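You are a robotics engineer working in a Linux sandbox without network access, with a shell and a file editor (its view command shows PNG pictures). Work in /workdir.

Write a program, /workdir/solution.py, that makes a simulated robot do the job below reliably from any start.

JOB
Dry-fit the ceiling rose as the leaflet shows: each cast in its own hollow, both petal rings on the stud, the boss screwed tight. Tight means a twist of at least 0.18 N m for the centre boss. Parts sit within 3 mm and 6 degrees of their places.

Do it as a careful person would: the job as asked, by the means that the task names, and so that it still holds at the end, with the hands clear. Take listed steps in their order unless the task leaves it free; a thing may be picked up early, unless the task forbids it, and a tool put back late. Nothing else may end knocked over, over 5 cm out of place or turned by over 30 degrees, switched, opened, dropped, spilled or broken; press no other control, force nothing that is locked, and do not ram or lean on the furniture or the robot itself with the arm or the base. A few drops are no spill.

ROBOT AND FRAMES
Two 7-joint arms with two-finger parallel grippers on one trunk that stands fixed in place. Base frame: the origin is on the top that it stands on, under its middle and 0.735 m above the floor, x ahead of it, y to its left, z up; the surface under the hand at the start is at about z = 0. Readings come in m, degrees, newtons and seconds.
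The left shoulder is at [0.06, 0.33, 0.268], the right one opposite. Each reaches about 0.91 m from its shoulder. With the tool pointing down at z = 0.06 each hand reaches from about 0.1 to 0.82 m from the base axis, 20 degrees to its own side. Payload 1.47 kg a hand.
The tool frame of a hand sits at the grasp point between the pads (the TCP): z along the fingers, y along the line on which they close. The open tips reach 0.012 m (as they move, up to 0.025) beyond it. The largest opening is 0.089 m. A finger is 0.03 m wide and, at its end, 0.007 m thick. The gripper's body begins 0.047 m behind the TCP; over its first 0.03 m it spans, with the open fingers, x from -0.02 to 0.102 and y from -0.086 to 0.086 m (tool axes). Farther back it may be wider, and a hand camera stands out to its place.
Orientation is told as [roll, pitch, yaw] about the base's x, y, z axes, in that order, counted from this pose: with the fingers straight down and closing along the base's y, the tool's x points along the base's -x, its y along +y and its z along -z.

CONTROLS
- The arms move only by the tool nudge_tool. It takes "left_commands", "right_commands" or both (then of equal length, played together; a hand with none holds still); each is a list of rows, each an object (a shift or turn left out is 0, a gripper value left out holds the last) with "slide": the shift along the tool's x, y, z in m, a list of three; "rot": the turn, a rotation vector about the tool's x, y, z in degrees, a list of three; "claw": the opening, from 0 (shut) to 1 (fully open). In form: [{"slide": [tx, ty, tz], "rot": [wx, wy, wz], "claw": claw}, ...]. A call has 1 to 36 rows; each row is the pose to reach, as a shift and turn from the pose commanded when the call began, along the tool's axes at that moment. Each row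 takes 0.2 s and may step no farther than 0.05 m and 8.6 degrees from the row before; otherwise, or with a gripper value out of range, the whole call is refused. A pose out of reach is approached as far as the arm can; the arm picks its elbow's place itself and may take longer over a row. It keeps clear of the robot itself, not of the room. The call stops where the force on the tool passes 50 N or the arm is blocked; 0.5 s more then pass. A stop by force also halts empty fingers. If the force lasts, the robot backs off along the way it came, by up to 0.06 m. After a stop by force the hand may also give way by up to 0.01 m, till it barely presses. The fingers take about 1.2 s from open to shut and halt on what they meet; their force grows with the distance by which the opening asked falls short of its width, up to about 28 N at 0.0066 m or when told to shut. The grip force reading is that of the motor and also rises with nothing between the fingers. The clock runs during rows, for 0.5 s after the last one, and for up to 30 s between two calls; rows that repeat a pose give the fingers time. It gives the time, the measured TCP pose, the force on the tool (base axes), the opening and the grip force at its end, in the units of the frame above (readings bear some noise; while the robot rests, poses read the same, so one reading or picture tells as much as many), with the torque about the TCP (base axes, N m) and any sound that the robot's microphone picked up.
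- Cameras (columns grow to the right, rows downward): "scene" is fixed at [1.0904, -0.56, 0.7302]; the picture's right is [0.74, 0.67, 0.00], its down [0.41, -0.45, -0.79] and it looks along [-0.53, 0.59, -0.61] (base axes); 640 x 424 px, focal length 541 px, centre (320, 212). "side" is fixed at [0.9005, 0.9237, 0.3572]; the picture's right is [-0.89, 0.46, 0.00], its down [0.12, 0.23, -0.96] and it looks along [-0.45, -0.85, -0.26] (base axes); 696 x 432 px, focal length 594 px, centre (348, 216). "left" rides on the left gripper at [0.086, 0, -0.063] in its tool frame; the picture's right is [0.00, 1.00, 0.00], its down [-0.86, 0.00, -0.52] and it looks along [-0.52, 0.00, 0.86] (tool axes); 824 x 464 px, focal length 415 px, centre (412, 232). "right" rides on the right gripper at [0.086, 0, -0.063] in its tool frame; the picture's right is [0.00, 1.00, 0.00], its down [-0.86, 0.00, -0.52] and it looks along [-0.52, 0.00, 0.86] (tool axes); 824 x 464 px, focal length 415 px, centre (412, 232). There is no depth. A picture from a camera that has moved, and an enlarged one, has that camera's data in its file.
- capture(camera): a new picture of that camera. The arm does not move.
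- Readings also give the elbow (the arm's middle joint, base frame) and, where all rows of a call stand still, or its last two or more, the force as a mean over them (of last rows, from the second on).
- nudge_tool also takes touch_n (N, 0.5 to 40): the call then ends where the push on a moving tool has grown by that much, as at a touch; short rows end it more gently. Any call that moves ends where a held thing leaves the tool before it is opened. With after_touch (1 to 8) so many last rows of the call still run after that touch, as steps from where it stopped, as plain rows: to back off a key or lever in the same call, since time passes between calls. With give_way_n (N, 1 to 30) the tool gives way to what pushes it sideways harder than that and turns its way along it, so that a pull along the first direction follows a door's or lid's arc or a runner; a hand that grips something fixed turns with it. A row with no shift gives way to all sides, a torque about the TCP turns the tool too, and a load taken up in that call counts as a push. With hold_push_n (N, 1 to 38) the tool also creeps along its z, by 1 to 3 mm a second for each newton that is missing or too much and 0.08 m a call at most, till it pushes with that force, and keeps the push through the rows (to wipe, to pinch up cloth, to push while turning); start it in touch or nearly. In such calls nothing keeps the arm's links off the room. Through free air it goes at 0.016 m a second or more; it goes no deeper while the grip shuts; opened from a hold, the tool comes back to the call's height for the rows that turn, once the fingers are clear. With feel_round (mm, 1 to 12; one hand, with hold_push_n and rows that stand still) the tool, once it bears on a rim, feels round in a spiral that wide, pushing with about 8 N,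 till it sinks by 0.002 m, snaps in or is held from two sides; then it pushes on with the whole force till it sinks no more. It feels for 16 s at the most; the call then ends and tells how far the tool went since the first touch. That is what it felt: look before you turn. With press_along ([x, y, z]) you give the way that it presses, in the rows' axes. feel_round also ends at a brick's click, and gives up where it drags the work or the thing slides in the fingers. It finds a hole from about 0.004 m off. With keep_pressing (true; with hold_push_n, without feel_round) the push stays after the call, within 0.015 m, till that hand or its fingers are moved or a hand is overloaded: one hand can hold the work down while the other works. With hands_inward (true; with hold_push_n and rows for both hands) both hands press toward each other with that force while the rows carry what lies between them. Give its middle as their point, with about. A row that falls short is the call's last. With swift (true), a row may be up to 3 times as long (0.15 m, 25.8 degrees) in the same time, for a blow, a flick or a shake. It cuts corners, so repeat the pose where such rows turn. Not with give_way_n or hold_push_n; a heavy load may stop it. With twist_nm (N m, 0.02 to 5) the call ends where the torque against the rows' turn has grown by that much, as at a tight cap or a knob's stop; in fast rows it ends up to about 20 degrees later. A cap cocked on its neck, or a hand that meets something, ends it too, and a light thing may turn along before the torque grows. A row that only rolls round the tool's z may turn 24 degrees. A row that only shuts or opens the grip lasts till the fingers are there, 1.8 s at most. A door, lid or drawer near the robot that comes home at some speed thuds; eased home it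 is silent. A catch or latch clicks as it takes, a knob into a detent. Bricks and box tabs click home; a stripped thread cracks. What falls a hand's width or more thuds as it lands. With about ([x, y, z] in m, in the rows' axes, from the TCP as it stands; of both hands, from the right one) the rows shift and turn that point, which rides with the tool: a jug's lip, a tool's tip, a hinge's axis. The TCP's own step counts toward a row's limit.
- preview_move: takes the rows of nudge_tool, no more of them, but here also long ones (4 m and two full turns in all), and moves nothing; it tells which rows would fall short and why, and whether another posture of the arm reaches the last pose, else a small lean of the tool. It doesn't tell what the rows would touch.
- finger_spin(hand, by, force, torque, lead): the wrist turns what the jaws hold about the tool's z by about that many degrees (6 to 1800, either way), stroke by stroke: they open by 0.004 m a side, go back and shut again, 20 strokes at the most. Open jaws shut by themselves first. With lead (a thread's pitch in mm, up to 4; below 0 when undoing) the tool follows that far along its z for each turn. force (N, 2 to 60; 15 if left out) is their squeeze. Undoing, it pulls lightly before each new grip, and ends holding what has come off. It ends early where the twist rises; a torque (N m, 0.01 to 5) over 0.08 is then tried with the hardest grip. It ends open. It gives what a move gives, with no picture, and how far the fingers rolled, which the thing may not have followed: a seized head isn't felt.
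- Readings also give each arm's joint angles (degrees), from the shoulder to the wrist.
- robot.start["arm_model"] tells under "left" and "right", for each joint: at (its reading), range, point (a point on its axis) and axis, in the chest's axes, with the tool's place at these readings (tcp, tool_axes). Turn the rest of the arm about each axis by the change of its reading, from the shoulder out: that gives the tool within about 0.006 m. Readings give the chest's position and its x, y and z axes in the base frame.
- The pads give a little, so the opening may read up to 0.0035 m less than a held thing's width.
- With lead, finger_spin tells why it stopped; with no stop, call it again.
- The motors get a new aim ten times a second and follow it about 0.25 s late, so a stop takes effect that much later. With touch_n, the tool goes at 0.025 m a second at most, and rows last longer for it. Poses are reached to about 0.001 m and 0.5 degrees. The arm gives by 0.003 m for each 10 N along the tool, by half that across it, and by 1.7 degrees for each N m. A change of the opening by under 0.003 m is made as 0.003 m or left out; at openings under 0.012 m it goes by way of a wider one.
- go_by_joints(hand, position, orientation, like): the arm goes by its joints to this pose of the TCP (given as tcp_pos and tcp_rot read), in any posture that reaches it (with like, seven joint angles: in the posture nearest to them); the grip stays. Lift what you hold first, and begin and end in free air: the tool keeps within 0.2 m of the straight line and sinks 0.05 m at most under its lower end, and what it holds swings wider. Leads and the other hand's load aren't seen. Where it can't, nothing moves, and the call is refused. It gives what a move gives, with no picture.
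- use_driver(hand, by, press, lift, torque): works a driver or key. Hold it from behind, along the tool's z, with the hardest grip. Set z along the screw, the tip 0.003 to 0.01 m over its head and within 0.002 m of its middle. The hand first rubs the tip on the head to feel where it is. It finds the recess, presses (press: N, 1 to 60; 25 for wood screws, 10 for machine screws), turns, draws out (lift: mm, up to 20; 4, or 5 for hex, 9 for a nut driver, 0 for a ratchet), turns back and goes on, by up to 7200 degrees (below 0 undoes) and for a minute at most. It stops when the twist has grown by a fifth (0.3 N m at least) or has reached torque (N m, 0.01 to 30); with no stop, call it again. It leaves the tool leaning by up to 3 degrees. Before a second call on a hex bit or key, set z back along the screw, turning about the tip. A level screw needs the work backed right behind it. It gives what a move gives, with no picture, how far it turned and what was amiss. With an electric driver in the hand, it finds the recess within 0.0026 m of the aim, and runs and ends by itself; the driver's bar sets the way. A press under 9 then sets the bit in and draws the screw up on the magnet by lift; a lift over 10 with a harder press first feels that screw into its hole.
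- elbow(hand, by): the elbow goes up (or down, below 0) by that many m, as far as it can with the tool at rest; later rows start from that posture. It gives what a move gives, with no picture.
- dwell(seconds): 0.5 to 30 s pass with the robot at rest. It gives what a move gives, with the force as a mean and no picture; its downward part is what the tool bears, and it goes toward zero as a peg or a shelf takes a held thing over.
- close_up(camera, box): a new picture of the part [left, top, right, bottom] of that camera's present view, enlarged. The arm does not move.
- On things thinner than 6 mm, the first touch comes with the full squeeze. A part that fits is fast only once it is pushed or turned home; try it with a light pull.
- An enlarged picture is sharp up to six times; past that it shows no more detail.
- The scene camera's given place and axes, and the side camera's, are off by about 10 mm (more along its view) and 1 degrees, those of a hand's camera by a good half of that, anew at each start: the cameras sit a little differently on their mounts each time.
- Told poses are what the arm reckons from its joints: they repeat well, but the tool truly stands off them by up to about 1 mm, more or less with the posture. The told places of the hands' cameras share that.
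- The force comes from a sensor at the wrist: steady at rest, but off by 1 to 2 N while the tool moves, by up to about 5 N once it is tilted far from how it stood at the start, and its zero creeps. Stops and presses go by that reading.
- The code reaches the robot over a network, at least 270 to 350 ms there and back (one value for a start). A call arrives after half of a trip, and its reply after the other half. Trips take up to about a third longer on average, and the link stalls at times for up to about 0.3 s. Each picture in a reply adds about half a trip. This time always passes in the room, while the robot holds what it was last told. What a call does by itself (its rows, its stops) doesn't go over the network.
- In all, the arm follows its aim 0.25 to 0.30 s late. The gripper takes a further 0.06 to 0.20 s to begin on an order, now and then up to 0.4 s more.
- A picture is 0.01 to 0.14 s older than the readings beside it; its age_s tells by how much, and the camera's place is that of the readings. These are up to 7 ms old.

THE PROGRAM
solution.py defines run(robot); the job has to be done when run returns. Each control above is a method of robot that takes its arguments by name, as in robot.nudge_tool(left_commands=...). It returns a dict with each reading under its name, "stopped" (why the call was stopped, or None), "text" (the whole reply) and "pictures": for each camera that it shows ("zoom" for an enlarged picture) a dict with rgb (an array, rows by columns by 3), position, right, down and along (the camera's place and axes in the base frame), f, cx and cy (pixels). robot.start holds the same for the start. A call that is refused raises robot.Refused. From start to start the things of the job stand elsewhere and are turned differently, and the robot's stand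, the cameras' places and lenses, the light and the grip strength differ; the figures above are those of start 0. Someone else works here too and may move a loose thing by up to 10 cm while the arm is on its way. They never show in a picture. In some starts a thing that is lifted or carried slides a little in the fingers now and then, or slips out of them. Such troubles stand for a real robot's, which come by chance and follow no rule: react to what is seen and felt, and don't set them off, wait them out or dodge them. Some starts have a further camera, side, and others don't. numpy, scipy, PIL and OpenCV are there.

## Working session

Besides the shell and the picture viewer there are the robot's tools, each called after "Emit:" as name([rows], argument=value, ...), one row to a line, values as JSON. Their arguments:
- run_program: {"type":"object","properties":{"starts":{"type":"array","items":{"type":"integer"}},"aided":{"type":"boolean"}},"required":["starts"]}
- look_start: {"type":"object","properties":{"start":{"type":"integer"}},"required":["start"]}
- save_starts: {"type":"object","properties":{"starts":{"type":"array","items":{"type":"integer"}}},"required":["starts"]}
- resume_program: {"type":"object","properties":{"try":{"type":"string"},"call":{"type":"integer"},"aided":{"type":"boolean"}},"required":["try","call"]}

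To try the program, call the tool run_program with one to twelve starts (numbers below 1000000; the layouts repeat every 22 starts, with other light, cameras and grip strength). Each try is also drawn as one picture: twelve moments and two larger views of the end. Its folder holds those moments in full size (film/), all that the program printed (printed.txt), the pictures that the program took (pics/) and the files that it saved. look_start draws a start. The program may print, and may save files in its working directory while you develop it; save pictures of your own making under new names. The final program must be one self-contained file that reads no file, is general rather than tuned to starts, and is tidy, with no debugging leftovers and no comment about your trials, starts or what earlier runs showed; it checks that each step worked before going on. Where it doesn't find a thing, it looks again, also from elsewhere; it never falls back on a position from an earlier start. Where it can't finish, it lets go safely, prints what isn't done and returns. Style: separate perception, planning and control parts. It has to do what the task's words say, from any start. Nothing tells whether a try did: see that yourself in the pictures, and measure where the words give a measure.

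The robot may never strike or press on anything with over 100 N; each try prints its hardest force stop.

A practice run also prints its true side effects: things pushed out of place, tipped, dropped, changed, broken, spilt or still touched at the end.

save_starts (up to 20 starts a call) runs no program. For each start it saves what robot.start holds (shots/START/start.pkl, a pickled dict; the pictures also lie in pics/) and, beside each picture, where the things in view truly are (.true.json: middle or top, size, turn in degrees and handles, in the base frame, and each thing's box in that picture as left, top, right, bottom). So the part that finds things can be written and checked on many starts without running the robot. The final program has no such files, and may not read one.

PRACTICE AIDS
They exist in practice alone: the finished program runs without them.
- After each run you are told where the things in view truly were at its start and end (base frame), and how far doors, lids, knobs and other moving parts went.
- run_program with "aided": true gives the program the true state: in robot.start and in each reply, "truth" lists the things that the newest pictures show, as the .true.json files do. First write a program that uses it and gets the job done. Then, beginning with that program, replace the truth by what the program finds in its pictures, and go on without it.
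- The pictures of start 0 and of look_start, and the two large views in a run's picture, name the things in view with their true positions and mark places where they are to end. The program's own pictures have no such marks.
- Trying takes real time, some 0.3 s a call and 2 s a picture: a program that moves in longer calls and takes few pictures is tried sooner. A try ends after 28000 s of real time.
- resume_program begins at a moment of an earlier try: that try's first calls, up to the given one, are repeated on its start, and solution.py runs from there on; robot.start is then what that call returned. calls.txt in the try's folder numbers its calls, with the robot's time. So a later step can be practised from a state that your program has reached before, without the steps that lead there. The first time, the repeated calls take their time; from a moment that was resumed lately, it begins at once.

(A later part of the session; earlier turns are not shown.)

```bash
cd /workdir; cat src/k_job.py
```

```text
# ======================================================================================
# The job
# ======================================================================================

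@dataclass
class Load:
    """A part in a hand, with its pose in the tool's frame."""
    hand: str
    part: Part
    width: float


class Job:
    def __init__(self, robot):
        self.hands = Hands(robot)
        self.bench = None
        self.active = None
        self.load = None
        self.failed_grips = []

    def reach(self, hand):
        """What the arm can do once the other one, if it is at work, has made way."""
        other = other_hand(hand)
        other_joints = self.hands.joints(other)
        if self.active == other:
            other_joints = Reach(self.bench, other, other_joints, self.hands.joints(hand)).parked()
        return Reach(self.bench, hand, self.hands.joints(hand), other_joints)

    def go(self, hand, goal):
        """Bring an arm to a posture through free air."""
        if self.active == other_hand(hand):
            self.go(self.active, self.reach(self.active).parked())
        self.active, barred = hand, []
        for _ in range(4):
            path = Router(self.reach(hand), self.hands.opening(hand), self.load and self.load.part).route(goal, barred)
            if path is None:
                break
            for joints in path:
                start = self.hands.joints(hand)
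                try:
                    stop = self.hands.go(hand, joints)
                except Hitch:
                    barred.append((start, joints))
                    break
                self.check_load()
                if stop:
                    raise Hitch(f"the {hand} arm was stopped: {stop}")
            else:
                return
        raise Hitch(f"the {hand} arm found no way")

    def look_from(self, hand, postures):
        """A view from the first of these postures that the arm gets to, or None."""
        for joints in postures[:3]:
            try:
                self.go(hand, joints)
                return self.hands.look(hand)
            except Hitch:
                continue
        return None

    def calibrate(self, hand):
        """Learn the hand camera's true mount, and the plate's place, from views of the plate."""
        tried, sights = [], []
        while len(sights) < 4 and len(tried) < 8:
            view = self.look_from(hand, plate_views(self.reach(hand), tried))
            if view is None:
                break
            tried.append(view)
            fit = find_plate(view, self.bench.plate, 0.06)
            if fit is not None:
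                sights.append((view, fit))
        if len(sights) < 3:
            return []
        self.hands.mount_error[hand], self.bench.plate = calibrate_camera(sights)
        for view in tried:
            view.pose = view.told @ self.hands.mount_error[hand]
        return tried

    def get_bearings(self):
        """Find the fixtures and calibrate both hands' cameras; return the views taken for it."""
        scene = View(self.hands.readings["pictures"]["scene"])
        self.bench = bench = first_impression(scene)
        rough_plate = bench.plate
        first = min(HANDS, key=lambda hand: np.linalg.norm(self.hands.tool(hand)[:2, 3] - bench.plate[:2, 3]))
        views = self.calibrate(first)
        correction = bench.plate @ inverse(rough_plate)
        scene.pose, bench.leaflet = correction @ scene.pose, correction @ bench.leaflet
        bench.mat, bench.doubt = find_mat(views, bench.plate), 0.02
        facing = self.look_from(first, leaflet_views(self.reach(first)))
        bench.leaflet = find_leaflet([*views, facing or scene], bench.mat)
        bench.doubt = 0.003
        return views + self.calibrate(other_hand(first))

    def survey(self, border, views=()):
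        """Look over the mat and a border round it, and list the loose parts anew."""
        bench, views = self.bench, list(views)
        reaches = [self.reach(self.active), self.reach(other_hand(self.active))]
        for hand, joints in plan_survey(reaches, survey_points(bench, border), [view.pose for view in views]):
            views += filter(None, [self.look_from(hand, [joints])])
        bench.mat = find_mat(views, bench.plate)
        bench.parts = bench.seated()
        notice_parts(bench, views)

    def look_round(self, place):
        """Look at a place from two sides, and list the loose parts there anew."""
        views = []
        for hand in (self.active, other_hand(self.active)):
            while len(views) < 2 and (view := self.look_from(hand, spot_views(self.reach(hand), place, views))):
                views.append(view)
        self.bench.parts = [part for part in self.bench.parts
                            if part.seat is not None or np.linalg.norm(part.middle - place) > 0.03]
        notice_parts(self.bench, views)

    def choose(self, shape, view):
        """A part of this kind, and how to pick it and where to take it; first of all one in the view."""
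        bench = self.bench
        parts = sorted(bench.loose(shape), key=lambda part: (
            part.sighting is not view, not bench.over_plate(part.middle), -part.score * odds_of(part.pose) ** 3))
        parts = parts[:len(bench.free_seats(shape))]
        transfers = Transfers(bench, [self.reach(hand) for hand in HANDS], self.failed_grips)
        for planner, part in itertools.product((transfers.to_seat, transfers.to_mat), parts):
            if plan := planner(part):
                return part, *plan
        raise Hitch(f"no way to take a {shape.name}")

    def line_up(self, shape):
        """Bring a hand over a part, till the plan from a close look at it begins where the hand is."""
        hands, bench, view = self.hands, self.bench, None
        for _ in range(8):
            if not bench.loose(shape):
                self.survey(0.06)
            part, pick, drop = self.choose(shape, view)
            log('PLAN', shape.name, part.middle, 'tilt %.0f sc %.2f' % (tilt_of(part.pose), part.score), pick.hand, 'tilts %.0f %.0f' % (tool_tilt(pick.tool(part)), tool_tilt(drop.pose @ pick.grip)), 'seat', drop.seat, 'open %.3f' % pick.opening)
            hands.set_opening(pick.hand, pick.opening)
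            if part.sighting is view and close_poses(backed(pick.tool(part), APPROACH), hands.tool(pick.hand), 0.012, 9):
                return part, pick, drop
            self.go(pick.hand, pick.joints)
            view = hands.look(pick.hand)
            seen = refit(bench, part, [view])
            log('SEEN', seen.middle - part.middle, 'tilt %.1f sc %.2f' % (tilt_of(seen.pose), seen.score)); mark(view, seen)
            bench.parts = bench.others(part) + [seen] * bool(seen.score > 0.5)
            notice_parts(bench, [view])
            if not any(other.sighting is view for other in bench.loose(shape)):
                self.look_round(part.middle)
        raise Hitch(f"the {shape.name} is not where it is looked for")

    def pick_up(self, part, pick):
        """Take the part and raise it."""
        hands, hand, tool = self.hands, pick.hand, pick.tool(part)
        self.failed_grips.append(tool)
        start = backed(tool, APPROACH)
        stop = hands.move(hand, [start, tool], touch_n=5)
        expected = Part(part.shape, inverse(hands.tool(hand)) @ part.pose)
        seen = None if stop else sight_held(expected, hands.look(hand), (2, 2, 0.3, 1, 1, 4))
        if seen: log('BETWEEN', tw(expected.pose, seen.pose), 'sc %.2f' % seen.score, 'arrival', hands.tool(hand)[:3, 3] - tool[:3, 3]); mark(None, Part(part.shape, hands.tool(hand) @ seen.pose))
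        if stop or seen.score < 0.45 or np.linalg.norm(seen.middle - expected.middle) > 3.5 * MM:
            hands.move(hand, [start])
            raise Hitch(f"the {part.shape.name} was not between the fingers", part.middle)
        hands.shut(hand)
        if not hands.holds(hand, pick.width):
            hands.set_opening(hand, pick.opening)
            hands.move(hand, [start])
            raise Hitch(f"the fingers missed the {part.shape.name}", part.middle)
        self.bench.parts.remove(part)
        self.failed_grips.pop()
        # The closing fingers centre the part and square it.
        offset = apply(inverse(hands.tool(hand)), part.middle[None]) - apply(inverse(pick.grip), part.shape.middle[None])
        self.load = Load(hand, Part(part.shape, shifted(inverse(pick.grip), offset[0] * (1, 0, 1))), pick.width)
        hands.shift(hand, LIFT * EZ)

    def check_load(self):
        load = self.load
        if load and not self.hands.holds(load.hand, load.width):
            self.load = None
            raise Hitch(f"the {load.part.shape.name} slipped out of the fingers", self.hands.tool(load.hand)[:3, 3])

    def let_go(self):
        load, self.load = self.load, None
        self.hands.set_opening(load.hand, load.width + RELEASE_SPARE)
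        self.hands.move(load.hand, [backed(self.hands.aim(load.hand), APPROACH)])

    def put_on_mat(self, drop):
        hands, hand, held = self.hands, self.load.hand, self.load.part
        self.go(hand, drop.joints)
        goal = drop.pose @ inverse(held.pose)
        hands.move(hand, [shifted(goal, 12 * MM * EZ)], touch_n=4) or hands.move(hand, [goal], MM, touch_n=4)
        self.let_go()
        self.look_round(apply(drop.pose, held.shape.middle[None])[0])

    def aim(self, drop):
        """The tool's pose that seats its load, from a look at both load and plate."""
        hands, load, bench = self.hands, self.load, self.bench
        view = hands.look(load.hand)
        held = sight_held(load.part, view)
        plate = sight_plate(bench, view, [Part(held.shape, view.tool @ held.pose)])
        log('HOVER plate', None if plate is None else tw(bench.plate, plate), 'held', tw(load.part.pose, held.pose), '%.2f' % held.score); mark(view, Part(held.shape, view.tool @ held.pose), plate)
        if plate is None:
            raise Hitch("the plate is not where it was")
        if held.score < 0.5:
            raise Hitch(f"the {held.shape.name} has slid in the fingers")
        goal = plate @ inverse(bench.plate) @ drop.pose @ inverse(held.pose)
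        drop.pose = levelled(plate, PLATE_TOP) @ inverse(bench.plate) @ drop.pose
        bench.move_plate(plate)
        return goal

    def lower_into_seat(self, drop):
        """Bring the load down into its hollow or onto the stud, if need be by feel."""
        hands, hand, shape = self.hands, self.load.hand, self.load.part.shape
        self.go(hand, drop.joints)
        goal, entry = self.aim(drop), entry_depth(shape)
        goal = INJECT(goal)
        hands.move(hand, [shifted(goal, (entry + 4 * MM) * EZ)])
        hands.move(hand, [shifted(goal, -3 * MM * EZ)], max(MM, entry / 25), touch_n=4)
        short = hands.tool(hand)[2, 3] - goal[2, 3]
        log('DOWN short %.1f' % (short * 1000), 'lateral', (hands.tool(hand)[:2, 3] - goal[:2, 3]) * 1000)
        self.check_load()
        if shape is BOSS:
            return
        for radius in (0.8 * MM, 1.5 * MM, 2.2 * MM):
            if short > 2 * MM:
                hands.rub_round(hand, radius)
                short = hands.tool(hand)[2, 3] - goal[2, 3]
                log('FELT short %.1f' % (short * 1000), 'lateral', (hands.tool(hand)[:2, 3] - goal[:2, 3]) * 1000)
        if short > 3.5 * MM:
            raise Hitch(f"the {shape.name} would not go home")

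    def put_in_seat(self, drop):
        bench, hand, shape = self.bench, self.load.hand, self.load.part.shape
        self.lower_into_seat(drop)
        if shape is BOSS:
            self.screw_tight()
        self.let_go()
        part, view = Part(shape, drop.pose, seat=drop.seat), self.hands.look(hand)
        seen = refit(bench, part, [view])
        plate = sight_plate(bench, view, [part])
        log('AFTER', tw(plate @ inverse(bench.plate) @ drop.pose, seen.pose) if plate is not None else None, '%.2f' % seen.score); mark(view, seen, plate)
        if plate is not None and seen.score > 0.5 and seat_of(seen, plate, 2 * MM) == drop.seat:
            bench.parts.append(part)
        else:
            self.look_round(part.middle)

    def screw_tight(self):
        hands, hand = self.hands, self.load.hand
        for _ in range(6):
            checkpoint(self)
            z = hands.tool(hand)[2, 3]
            stop = hands.call("finger_spin", hand=hand, by=1800, torque=0.25, lead=1)
            log('SPIN', (hands.tool(hand)[2, 3] - z) * 1000, stop)
            hands.look(hand)
            if stop:
                break

    def transfer(self, shape):
        part, pick, drop = self.line_up(shape)
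        self.pick_up(part, pick)
        if drop.seat is None:
            self.put_on_mat(drop)
        else:
            self.put_in_seat(drop)

    def put_aside(self):
        """Raise the load and set it down on a free place of the mat."""
        hands, hand, held = self.hands, self.load.hand, self.load.part
        hands.shift(hand, max(0, 0.075 - hands.tool(hand)[2, 3]) * EZ)
        grip = Grips(inverse(held.pose)[None], np.array([self.load.width]), np.zeros(1))
        part = Part(held.shape, hands.tool(hand) @ held.pose)
        for _, drop, _ in Transfers(self.bench, []).rests(self.reach(hand), part, grip, self.bench.parts):
            return self.put_on_mat(drop)
        raise Hitch(f"no place to put the {held.shape.name} down")

    def recover(self, hitch):
        self.check_load()
        if self.load:
            self.put_aside()
        elif hitch.place is not None:
            self.hands.set_opening(self.active, FULL_OPENING)
            self.look_round(hitch.place * (1, 1, 0) + 0.02 * EZ)

    def next_shape(self):
        return next((shape for shape in SEATS if self.bench.free_seats(shape)), None)

    def assemble(self):
        hitch, hitches = None, 0
        for _ in range(70):
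            try:
                if hitch:
                    self.recover(hitch)
                hitch, shape = None, self.next_shape()
                if shape is None:
                    return
                checkpoint(self)
                self.transfer(shape)
            except Hitch as new_hitch:
                log('HITCH', new_hitch)
                hitch, hitches = new_hitch, hitches + 1
                if hitches > 8:
                    return
```

```bash
cd /workdir; cat src/j_control.py dev/hooks.py dev/stub_main.py dev/stub_resume.py
```

```text
# ======================================================================================
# Control
# ======================================================================================

class Hitch(Exception):
    """A step did not work as planned, and maybe a place needs another look."""

    def __init__(self, what, place=None):
        super().__init__(what)
        self.place = place


class Hands:
    """The robot's controls, in terms of poses, with its latest readings."""

    def __init__(self, robot):
        self.robot, self.readings = robot, robot.start
        self.mount_error = {hand: np.eye(4) for hand in HANDS}
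        self.aims = {hand: self.tool(hand) for hand in HANDS}

    def joints(self, hand):
        return np.array(self.readings[f"{hand}_joint angles"], float)

    def tool(self, hand):
        turned = Rotation.from_euler("xyz", self.readings[f"{hand}_tcp_rot"], degrees=True)
        return make_pose(self.readings[f"{hand}_tcp_pos"], turned.as_matrix() @ TOOL_DOWN)

    def aim(self, hand):
        """The pose last commanded, from which rows count. The tool stands a little off it at random."""
        tool = self.tool(hand)
        return self.aims[hand] if close_poses(self.aims[hand], tool, 2.5 * MM, 1.5) else tool

    def opening(self, hand):
        return self.readings[f"{hand}_opening"]

    def call(self, control, **arguments):
        """Use a control; tell why it stopped early, if it did."""
        try:
            self.readings = getattr(self.robot, control)(**arguments)
        except self.robot.Refused as refusal:
            raise Hitch(f"{control} was refused: {refusal}") from None
        return self.readings["stopped"]

    def look(self, camera, box=None):
        """A view from a camera, or an enlarged one of a box in its picture."""
        if box is None:
            picture = self.robot.capture(camera=camera)["pictures"][camera]
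        else:
            picture = self.robot.close_up(camera=camera, box=[int(edge) for edge in box])["pictures"]["zoom"]
        if camera not in HANDS:
            return View(picture)
        return View(picture, self.mount_error[camera], self.tool(camera), self.opening(camera))

    def go(self, hand, joints):
        self.aims[hand] = tool = tool_pose(hand, joints)
        orientation = Rotation.from_matrix(tool[:3, :3] @ TOOL_DOWN).as_euler("xyz", degrees=True)
        return self.call("go_by_joints", hand=hand, position=tool[:3, 3].tolist(),
                         orientation=orientation.tolist(), like=joints.tolist())

    def nudge(self, hand, rows, **options):
        return self.call("nudge_tool", **{f"{hand}_commands": rows}, **options)

    def move(self, hand, goals, step=0.02, **options):
        """Go straight from pose to pose, in rows no longer than a step."""
        start, path = self.aim(hand), np.zeros((1, 6))
        for goal in goals:
            relative = inverse(start) @ goal
            target = np.r_[relative[:3, 3], np.degrees(rotation_vector(relative[:3, :3]))]
            count = int(np.max(np.linalg.norm((target - path[-1]).reshape(2, 3), axis=1) / (step, 6))) + 1
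            path = np.vstack([path, np.linspace(path[-1], target, count + 1)[1:]])
        stop = self.nudge(hand, [{"slide": row[:3].tolist(), "rot": row[3:].tolist()} for row in path[1:]], **options)
        passed = np.linspace(path[:-1], path[1:], 40).reshape(-1, 6) if stop else path[-1:]
        poses = start @ make_pose(passed[:, :3], Rotation.from_rotvec(passed[:, 3:], degrees=True).as_matrix())
        self.aims[hand] = poses[np.linalg.norm(poses[:, :3, 3] - self.tool(hand)[:3, 3], axis=1).argmin()]
        return stop

    def shift(self, hand, shift, step=0.02, **options):
        return self.move(hand, [shifted(self.aim(hand), shift)], step, **options)

    def rub_round(self, hand, radius):
        """Press lightly on the load and lead it once round a small circle, so that it drops into an opening."""
        start = self.aim(hand)
        slides = at_height(arc(radius, np.arange(0, 361, 30)), 0) @ start[:3, :3]
        rows = [{"slide": slide.tolist()} for slide in slides] + [{}] * 3
        stop = self.nudge(hand, rows, hold_push_n=4, press_along=(-start[2, :3]).tolist())
        self.aims[hand] = shifted(start, (self.tool(hand)[2, 3] - start[2, 3] - 1.2 * MM) * EZ)
        return stop

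    def set_opening(self, hand, opening):
        for _ in range(3):
            if abs(self.opening(hand) - opening) > 3 * MM:
                self.nudge(hand, [{"claw": min(opening / FULL_OPENING, 1)}])

    def shut(self, hand):
        self.nudge(hand, [{"claw": 0}] * 2)

    def holds(self, hand, width):
        return -6 * MM < self.opening(hand) - width < 3 * MM
# development only: logging of calls and pictures
import pickle, time, sys
LOG=open('log.txt','w',buffering=1); T0=time.time(); SHOTS=[]
np.set_printoptions(precision=4,suppress=True,linewidth=200)
def log(*a): print('[%4.0f]'%(time.time()-T0),*a,file=LOG)
_call=Hands.call
def call(self,control,**kw):
    hand=kw.get('hand') or ('left' if 'left_commands' in kw else 'right'); t0=self.readings['time']
    try: r=_call(self,control,**kw)
    except Hitch as e: log('   REFUSED',control,hand,e,np.round(kw.get('like',0))); raise
    R=self.readings; x=''
    if 'like' in kw: x='dq %s err %s'%(np.round(self.joints(hand)-kw['like'])[:3],np.round((self.tool(hand)[:3,3]-kw['position'])*1000,1))
    else: x=str({k:(v if not k.endswith('commands') else (len(v),np.round(v[-1].get('slide',0),4).tolist(),v[-1].get('claw'))) for k,v in kw.items()})
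    log('   #%d'%self.robot_calls(),control[:5],hand[0],'%.1fs'%(R['time']-t0),np.round(self.joints(hand)).astype(int).tolist(),R[hand+'_tcp_pos'],'op',R[hand+'_opening'],R[hand+'_grip_force'],'F',R[hand+'_force'],x,r or '')
    if control=='finger_spin' or 'feel_round' in kw or 'sound' in R['text'] or 'hear' in R['text']: log('      TEXT',' | '.join(l for l in R['text'].split('\n') if not l.startswith(('left_','right_','chest','time'))))
    return r
NC=[0]
def robot_calls(self): NC[0]+=1; return NC[0]
Hands.call=call; Hands.robot_calls=robot_calls
_vi=View.__init__
def vi(self,picture,mount_error=np.eye(4),tool=None,opening=FULL_OPENING):
    _vi(self,picture,mount_error,tool,opening); self.id=len(SHOTS)
    p={k:v for k,v in picture.items() if k!='rgb'}; p['png']=cv2.imencode('.jpg',picture['rgb'],[cv2.IMWRITE_JPEG_QUALITY,97,cv2.IMWRITE_JPEG_SAMPLING_FACTOR,cv2.IMWRITE_JPEG_SAMPLING_FACTOR_444])[1]
    SHOTS.append(dict(picture=p,mount=mount_error,tool=tool,opening=opening))
View.__init__=vi
_look=Hands.look
def look(self,camera,box=None):
    self.robot=Spy(self.robot); v=_look(self,camera,box); T=self.robot.last.get('truth'); self.robot=self.robot.robot
    SHOTS[v.id]['cam']=camera; SHOTS[v.id]['truth']=T; log('   #%d'%self.robot_calls(),'view',v.id,camera,box or '')
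    if T and v.tool is not None:
        t=min(T,key=lambda t:np.linalg.norm(np.array(t['centre'])-v.tool[:3,3])); c=apply(inverse(v.tool),np.array([t['centre']]))[0]
        if np.linalg.norm(c)<.045: log('      TRUE in tool',t['name'],np.round(c*1000,1),'yaw %.1f'%((t['yaw']-yaw_of(v.tool)+180)%360-180),'tilt',t['tilt'])
    return v
class Spy:
    def __init__(s,robot): s.robot=robot
    def __getattr__(s,n):
        def f(**kw): s.last=getattr(s.robot,n)(**kw); return s.last
        return f
Hands.look=look
def dump(job,**kw):
    b=job.bench
    pickle.dump(dict(shots=SHOTS,marks=MARKS,mount=job.hands.mount_error,joints={h:job.hands.joints(h) for h in HANDS},bench=b and dict(plate=b.plate,mat=b.mat,leaflet=b.leaflet,parts=[(p.shape.name,p.pose,p.score,p.seat) for p in b.parts]),**kw),open('dump.pkl','wb'))
MARKS=[]
def mark(view,part,plate=None): MARKS.append((len(SHOTS)-1 if view is None else view.id,part.shape.name,part.pose,plate))
def tw(a,b): return np.round(twist_between(a,b,a[:3,3])*[1e3,1e3,1e3,57.3,57.3,57.3],1)

CHECKS={}
def packp(p): return (p.shape.name,p.pose,p.score,p.seat)
def checkpoint(job):
    b=job.bench; l=job.load
    CHECKS[NC[0]]=dict(plate=b.plate,mat=b.mat,leaflet=b.leaflet,parts=[packp(p) for p in b.parts],mount=dict(job.hands.mount_error),active=job.active,load=l and (l.hand,packp(l.part),l.width))
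    log('CHECK',NC[0]); pickle.dump(CHECKS,open('checks.pkl','wb'))
def restore(job,run,k):
    c=pickle.load(open(glob.glob(f'/workdir/runs/{run}*/checks.pkl')[0],'rb'))[k]; N={s.name:s for s in SEATS}
    un=lambda n,p,sc,se: Part(N[n],p,sc,se)
    job.bench=Bench(c['plate'],c['mat'],c['leaflet'],0.003,[un(*p) for p in c['parts']]); job.hands.mount_error=c['mount']; job.active=c['active']; NC[0]=k
    if c['load']: job.load=Load(c['load'][0],un(*c['load'][1]),c['load'][2])

RNG=np.random.default_rng(1); ERR=0
def INJECT(goal):
    if not ERR: return goal
    e=at_height(arc(ERR*MM,RNG.uniform(0,360,1)),0)[0]; log('INJECT',e*1000); return shifted(goal,e)
import glob
for _f in sorted(glob.glob('/workdir/src/[a-z]_*.py')): exec(compile(open(_f).read(),_f,'exec'))
exec(open('/workdir/dev/hooks.py').read())
def run(robot):
    job=Job(robot)
    try:
        job.survey(0.06,job.get_bearings())
        job.assemble()
    finally: dump(job)
import glob
for _f in sorted(glob.glob('/workdir/src/[a-z]_*.py')): exec(compile(open(_f).read(),_f,'exec'))
exec(open('/workdir/dev/hooks.py').read())
def run(robot):
    job=Job(robot)
    try:
        restore(job,'017',222)
        job.assemble()
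    finally: dump(job)
```

```bash
cd /workdir; cat src/c_vision.py src/d_bench.py
```

```text
# ======================================================================================
# Perception: pictures, and fitting a shape to them
# ======================================================================================

FULL_OPENING = 0.0887
CAMERA_IN_TOOL = make_pose((0.086, 0, -0.063), turn(EY, -31.17) @ turn(EZ, 90))


def fingertip(opening):
    """How far the fingertips reach beyond the TCP; they swing on links as they close."""
    open_angle = np.radians(40.15)
    angle = np.arcsin(np.sin(open_angle) - (FULL_OPENING - opening) / 0.11)
    return 0.0124 + 0.055 * (np.cos(angle) - np.cos(open_angle))


def finger_boxes(opening):
    """The fingers and their links as boxes (low and high corner) in the tool frame."""
    tip, half = fingertip(opening), opening / 2
    one = np.array([[(-0.015, half, tip - 0.010), (0.015, half + 0.007, tip)],
                    [(-0.015, half, tip - 0.042), (0.015, half + 0.013, tip - 0.010)],
                    [(-0.020, half, -0.070), (0.020, half + 0.034, tip - 0.040)]])
    other = one * (1, -1, 1)
    other[:, :, 1] = other[:, ::-1, 1]
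    return np.vstack([one, other])


class View:
    """One picture, with the camera's pose and, for a hand's camera, the fingers in the way."""

    def __init__(self, picture, mount_error=np.eye(4), tool=None, opening=FULL_OPENING):
        axes = Rotation.from_matrix(np.c_[picture["right"], picture["down"], picture["along"]])
        self.told = make_pose(picture["position"], axes.as_matrix())
        self.pose = self.told @ mount_error
        self.f, self.centre = picture["f"], np.array([picture["cx"], picture["cy"]]) - 0.5
        self.levels = [cv2.GaussianBlur(np.asarray(picture["rgb"], np.float32), (0, 0), 0.7)]
        self.size = np.array(self.levels[0].shape[1::-1])
        self.tool, self.opening = tool, opening

    @property
    def eye(self):
        return self.pose[:3, 3]

    def project(self, points):
        """Pixels and depths of points."""
        local = (points - self.eye) @ self.pose[:3, :3]
        depth = np.maximum(local[..., 2], 1e-3)
        return local[..., :2] / depth[..., None] * self.f + self.centre, depth

    def rays(self, pixels):
        flat = (np.asarray(pixels, float) - self.centre) / self.f
        return flat @ self.pose[:3, :2].T + self.pose[:3, 2]

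    def on_level(self, pixels, z):
        rays = self.rays(pixels)
        return self.eye + rays * ((z - self.eye[2]) / np.minimum(rays[..., 2], -1e-3))[..., None]

    def colours(self, pixels, level=0):
        """Colours at an (n x m x 2) array of pixels, from a picture halved so many times."""
        while len(self.levels) <= level:
            self.levels.append(cv2.pyrDown(self.levels[-1]))
        where = (pixels / 2 ** level).clip(-9, 9999).astype(np.float32)
        return cv2.remap(self.levels[level], where, None, cv2.INTER_LINEAR, borderMode=cv2.BORDER_REPLICATE)

    def frames(self, pixels, margin=2):
        return np.all((pixels > margin) & (pixels < self.size - 1 - margin), -1)

    def shows(self, points):
        """Which points lie in the picture and not behind the hand's own fingers."""
        seen = self.frames(self.project(points)[0])
        if self.tool is not None:
            seen &= ~behind_fingers(apply(inverse(self.tool), self.eye[None])[0],
                                    apply(inverse(self.tool), points), self.opening)
        return seen

    def cover(self, parts):
        """A mask of the pixels that these parts take up, with a rim to spare."""
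        mask = np.zeros(self.size[::-1], np.uint8)
        for part in parts:
            pixels, depth = self.project(apply(part.pose, part.shape.skin))
            for pixel, radius in zip(pixels[depth > 0.03], 4.5 * MM * self.f / depth[depth > 0.03]):
                cv2.circle(mask, np.round(pixel).astype(int), int(radius), 1, -1)
        return mask


def behind_fingers(eye, points, opening):
    """Whether the sight lines from an eye to points (tool frame) pass through a finger."""
    boxes = finger_boxes(opening + 2 * MM) + np.array([[-1, 0, -1], [1, 0, 1]]) * 2 * MM
    crossing = (boxes - eye) / (points - eye + 1e-9)[..., None, None, :]
    enters, leaves = crossing.min(-2).max(-1), crossing.max(-2).min(-1)
    return np.any((enters < leaves) & (enters < 1), -1)


def tinted(colours, tint):
    """One channel: by the tint's weights, or without one the whiteness."""
    return colours.min(-1) if tint is None else colours @ tint


@dataclass
class Sightings:
    """Where a picture shows a shape's edges, across their expected places."""
    points: np.ndarray
    across: np.ndarray
    offset: np.ndarray
    pixel: np.ndarray
    strength: np.ndarray
    weight: np.ndarray
    sure: np.ndarray


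def sight_edges(view, shape, pose, reach, mask, trust=1.0):
    """Look for each edge point of the shape within a reach of where the pose puts it."""
    edges = shape.edges(pose, view.eye)
    points = apply(pose, edges.points)
    pixels, depth = view.project(points)
    k = np.flatnonzero(view.shows(points))
    k = k[mask[tuple(np.round(pixels[k]).astype(int).T[::-1])] == 0]
    if len(k) < 5:
        return None
    points, pixels, depth, contrast = points[k], pixels[k], depth[k], edges.contrast[k]
    run = view.project(points + 1e-4 * edges.tangents[k] @ pose[:3, :3].T)[0] - pixels
    length = np.linalg.norm(run, axis=1) * depth / view.f / 1e-4
    left = unit(run[:, ::-1] * (1, -1))

    span = np.maximum(reach * view.f / depth, 1.5)
    level = int(np.clip(np.ceil(np.log2(np.median(span) / 6)), 0, 4))
    stride = 2 ** level / 2
    count = int(np.ceil(np.median(span) / stride)) + 3
    steps = np.arange(-count, count + 1) * stride
    colours = view.colours(pixels[:, None] + steps[:, None] * left[:, None], level)
    values = tinted(colours, shape.tint)
    sure = np.abs(contrast) > 0.3
    rise = np.where(sure[:, None], (values[:, 4:] - values[:, :-4]) * np.sign(contrast)[:, None],
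                    np.linalg.norm(colours[:, 4:] - colours[:, :-4], axis=-1))
    rise /= np.maximum(values[:, 4:], values[:, :-4]).clip(0) + 15
    steps = steps[2:-2]
    peaks = (rise[:, 1:-1] >= rise[:, :-2]) & (rise[:, 1:-1] > rise[:, 2:])
    merit = peaks * rise[:, 1:-1].clip(0) * np.exp(-0.5 * (steps[1:-1] / span[:, None]) ** 2)
    best, rows = merit.argmax(1) + 1, np.arange(len(k))
    before, peak, after = (rise[rows, best + shift] for shift in (-1, 0, 1))
    offset = steps[best] + stride * (0.5 * (before - after) / np.minimum(before - 2 * peak + after, -1e-6)).clip(-1, 1)
    strength = np.where(merit.max(1) > 0, (peak / 0.22).clip(0, 1), 0)

    flat = (pixels - view.centre) / view.f
    across = np.c_[left, -np.sum(left * flat, 1)] @ view.pose[:3, :3].T
    weight = trust * edges.trust[k] * length * np.where(sure, 1, 0.3)
    return Sightings(points, across, offset * depth / view.f, depth / view.f, strength, weight, sure)


@dataclass
class Fit:
    pose: np.ndarray
    score: float = 0.0
    count: float = 0.0
    information: np.ndarray = None


def twist_between(start, end, pivot):
    """The shift of the pivot and the turn (radians) that lead from one pose to the other."""
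    motion = end @ inverse(start)
    return np.r_[apply(motion, pivot[None])[0] - pivot, rotation_vector(motion[:3, :3])]


def fit_shape(shape, pose, views, reach, slack, axes=np.eye(3), in_front=(), riders=()):
    """Move a shape till its edges lie on the pictures' edges. They are sought within the reach
    at first, then ever closer. Slack tells by how many millimetres and degrees the given pose
    may be off along and about the axes. Riders are parts that sit on the shape with a little play.
    The score is the share of the edges that were found."""
    start = pose
    sigma = np.r_[np.array(slack[:3]) * MM, np.radians(slack[3:])]
    stiffness = np.kron(np.eye(2), axes.T) / sigma[:, None]
    prior = stiffness.T @ stiffness
    hidden = [view.cover(in_front) for view in views]
    pieces = [(view, shape, np.eye(4), mask | view.cover(riders), 1) for view, mask in zip(views, hidden)]
    pieces += [(view, rider.shape, inverse(pose) @ rider.pose, mask, 0.12) for view, mask in zip(views, hidden)
               for rider in riders if view.shows(rider.middle[None])[0]]
    finest = (0.7 if len(views) == 1 else 1.2) * MM
    reaches = [*np.geomspace(reach, finest, 2 + int(2 * np.log2(reach / finest))), finest]
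    for reach in reaches:
        found = [sight_edges(view, piece, pose @ place, reach, mask, trust) for view, piece, place, mask, trust in pieces]
        found = [vars(sightings).values() for sightings in found if sightings is not None]
        if not found:
            return Fit(pose)
        seen = Sightings(*map(np.concatenate, zip(*found)))
        pivot = apply(pose, shape.middle[None])[0]
        slope = np.c_[seen.across, np.cross(seen.points - pivot, seen.across)]
        noise = np.hypot(0.5 * seen.pixel, 0.35 * reach)
        drift = twist_between(start, pose, pivot)
        miss = seen.offset
        for width in (3, 1.5, 1, 1):
            weight = seen.weight * seen.strength ** 2 / (noise ** 2 + (miss / width) ** 2) / 2
            weight /= 1 + (miss / noise / width / 2) ** 2
            information = slope.T @ (slope * weight[:, None])
            twist = np.linalg.solve(information + prior, slope.T @ (weight * seen.offset) - prior @ drift)
            miss = seen.offset - slope @ twist
        pose = twisted(pose, twist, pivot)
    met = seen.strength * np.exp(-0.5 * (miss / np.hypot(0.7 * seen.pixel, 0.5 * finest)) ** 2)
    share = seen.weight * np.where(seen.sure, 1, 0.3)
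    return Fit(pose, share @ met / (share.sum() + 1), seen.weight @ met, information)


# ======================================================================================
# Perception: the plate, the mat and the leaflet
# ======================================================================================

LEAFLET_ON_FOOT = make_pose(3 * MM * EZ, turn(EY, 90 - LEAFLET_LEAN)) @ make_pose((-LEAFLET_SIZE[0] / 2, 0, 0))
PLATE_RIM = Sheet([circle(PLATE_RADIUS, 60)], PLATE.tint, 1)


@dataclass(eq=False)
class Part:
    shape: Solid
    pose: np.ndarray
    score: float = 1.0
    seat: int = None
    sighting: View = None

    @property
    def middle(self):
        return apply(self.pose, self.shape.middle[None])[0]


@dataclass
class Bench:
    """What is known of the table: where the fixtures are, to within a doubt, and the parts."""
    plate: np.ndarray
    mat: np.ndarray
    leaflet: np.ndarray
    doubt: float
    parts: list = field(default_factory=list)

    def ground(self, points, spread=0.0):
        """The height of the table, mat or plate under points, the last two grown by a spread."""
        return np.where(self.over_plate(points, spread), PLATE_TOP, np.where(self.over_mat(points, spread), MAT_TOP, 0))

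    def over_mat(self, points, spread=0.0):
        return np.all(np.abs((points - self.mat[:3, 3]) @ self.mat[:3, :2]) < MAT_SIZE / 2 + spread, -1)

    def over_plate(self, points, spread=0.0):
        return np.linalg.norm(points[..., :2] - self.plate[:2, 3], axis=-1) < PLATE_RADIUS + spread

    def move_plate(self, plate):
        motion = levelled(plate, PLATE_TOP) @ inverse(self.plate)
        self.plate = motion @ self.plate
        for part in self.parts:
            part.pose = part.pose if part.seat is None else motion @ part.pose

    def seat_pose(self, shape, seat):
        return self.plate @ SEATS[shape][seat]

    def free_seats(self, shape):
        taken = [part.seat for part in self.parts if part.shape is shape]
        return [seat for seat in range(len(SEATS[shape])) if seat not in taken]

    def loose(self, shape=None):
        return [part for part in self.parts if shape in (None, part.shape) and part.seat is None]

    def seated(self):
        return [part for part in self.parts if part.seat is not None]

    def others(self, part):
        return [other for other in self.parts if other is not part]


def levelled(pose, z):
    return flat_pose(pose[0, 3], pose[1, 3], z, yaw_of(pose))


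def pose_grid(centre, shifts, yaws):
    """Poses shifted level from a centre pose and turned about the vertical through it."""
    x, y, yaw = (values.ravel() for values in np.meshgrid(shifts, shifts, yaws))
    return make_pose(centre[:3, 3] + np.c_[x, y, 0 * x], turn(EZ, yaw) @ centre[:3, :3])


def best_sheet_pose(sheet, views, poses, gap):
    """Of many poses, the one that puts the sheet's tint inside its outline and none outside."""
    some = slice(None, None, max(1, len(sheet.points) // 150))
    merit = np.zeros(len(poses))
    for view, batch in itertools.product(views, np.array_split(np.arange(len(poses)), 1 + len(poses) // 4000)):
        level = int(np.clip(np.log2(gap * view.f / np.linalg.norm(poses[0, :3, 3] - view.eye)) - 1, 0, 3))
        sides = [view.project(apply(poses[batch], sheet.points[some] + side * sheet.inward[some]))[0]
                 for side in (gap, -gap)]
        inner, outer = (tinted(view.colours(pixels, level), sheet.tint).clip(0) for pixels in sides)
        step = ((inner - outer) / (np.maximum(inner, outer) + 30)).clip(-0.3, 0.5)
        merit[batch] += np.mean(step * view.frames(sides[0]) * view.frames(sides[1]), 1)
    return poses[merit.argmax()]


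def search_sheet(sheet, views, poses, gap):
    pose = best_sheet_pose(sheet, views, poses, gap)
    for size in (gap, gap / 2):
        near = pose_grid(pose, np.linspace(-1.5, 1.5, 7) * size, np.linspace(-1, 1, 9) * size / (2 * MM))
        pose = best_sheet_pose(sheet, views, near, size / 2)
    return pose


def find_plate(view, guess, span, in_front=()):
    """Search the plate within a span of a guess. Of its four like turns, take the guess's."""
    pose = best_sheet_pose(PLATE_RIM, [view], pose_grid(guess, np.arange(-span, span, 0.012), [0]), 12 * MM)
    pose = search_sheet(PLATE, [view], pose_grid(pose, np.linspace(-18, 18, 10) * MM, np.arange(-44, 45, 4)), 5 * MM)
    fit = fit_shape(PLATE, pose, [view], 4 * MM, (20, 20, 20, 2, 2, 5), in_front=in_front)
    return fit if fit.score > 0.45 and fit.count > 100 else None


def find_mat(views, plate):
    poses = pose_grid(levelled(plate, MAT_TOP), np.linspace(-0.048, 0.048, 9), np.arange(0, 180, 3))
    mat = fit_shape(MAT, search_sheet(MAT, views, poses, 10 * MM), views, 6 * MM, (20, 20, 0.3, 0.05, 0.05, 3)).pose
    return flat_pose(*mat[:2, 3], MAT_TOP, yaw_of(mat) + 180 * (mat[:3, 0] @ mat[:3, 3] < 0))


def find_leaflet(views, mat):
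    """The leaflet stands behind the mat. Its pose is that of the middle of its lower edge."""
    behind = mat @ make_pose((-MAT_SIZE[0] / 2 - 0.06, 0, -MAT_TOP)) @ LEAFLET_ON_FOOT
    poses = pose_grid(behind, np.linspace(-0.16, 0.16, 29), np.arange(-15, 16, 3))
    fit = fit_shape(LEAFLET, search_sheet(LEAFLET, views, poses, 10 * MM), views, 8 * MM, (20, 20, 1, 0.5, 0.5, 3))
    return levelled(fit.pose @ inverse(LEAFLET_ON_FOOT), 0)


def first_impression(view):
    """The bench roughly, from a camera whose own place is only roughly known."""
    fit = find_plate(view, flat_pose(0.5, 0, PLATE_TOP, 0), 0.45)
    if fit is None:
        return None
    plate = levelled(fit.pose, PLATE_TOP)
    view.pose = plate @ inverse(fit.pose) @ view.pose
    mat = find_mat([view], plate)
    return Bench(plate, mat, find_leaflet([view], mat), doubt=0.035)


def calibrate_camera(sights):
    """How a hand's camera truly sits on its mount, and where the plate is, from pairs of
    a view with its told pose and the plate as fitted in it."""
    first = levelled(sights[0][1].pose, PLATE_TOP)
    arm_error = np.diag(np.r_[[0.4 * MM] * 3, np.radians([0.06] * 3)] ** 2)
    scales = [np.linalg.cholesky(np.linalg.inv(np.linalg.inv(fit.information) + arm_error)).T for _, fit in sights]
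    sigma = np.r_[4 * MM, 4 * MM, 7 * MM, np.radians([0.6] * 3), 0.1, 0.1, 0.5 * MM, np.radians([0.1, 0.1, 10])]

    def unpack(x):
        return twisted(np.eye(4), x[:6], np.zeros(3)), twisted(first, x[6:], first[:3, 3])

    def misses(scaled):
        mount_error, plate = unpack(scaled * sigma)
        rows = [scale @ twist_between(fit.pose, view.told @ inverse(view.told @ mount_error) @ plate, fit.pose[:3, 3])
                for (view, fit), scale in zip(sights, scales)]
        return np.concatenate([*rows, scaled])

    mount_error, plate = unpack(least_squares(misses, np.zeros(12), loss="soft_l1", f_scale=3).x * sigma)
    return mount_error, levelled(plate, PLATE_TOP)
```

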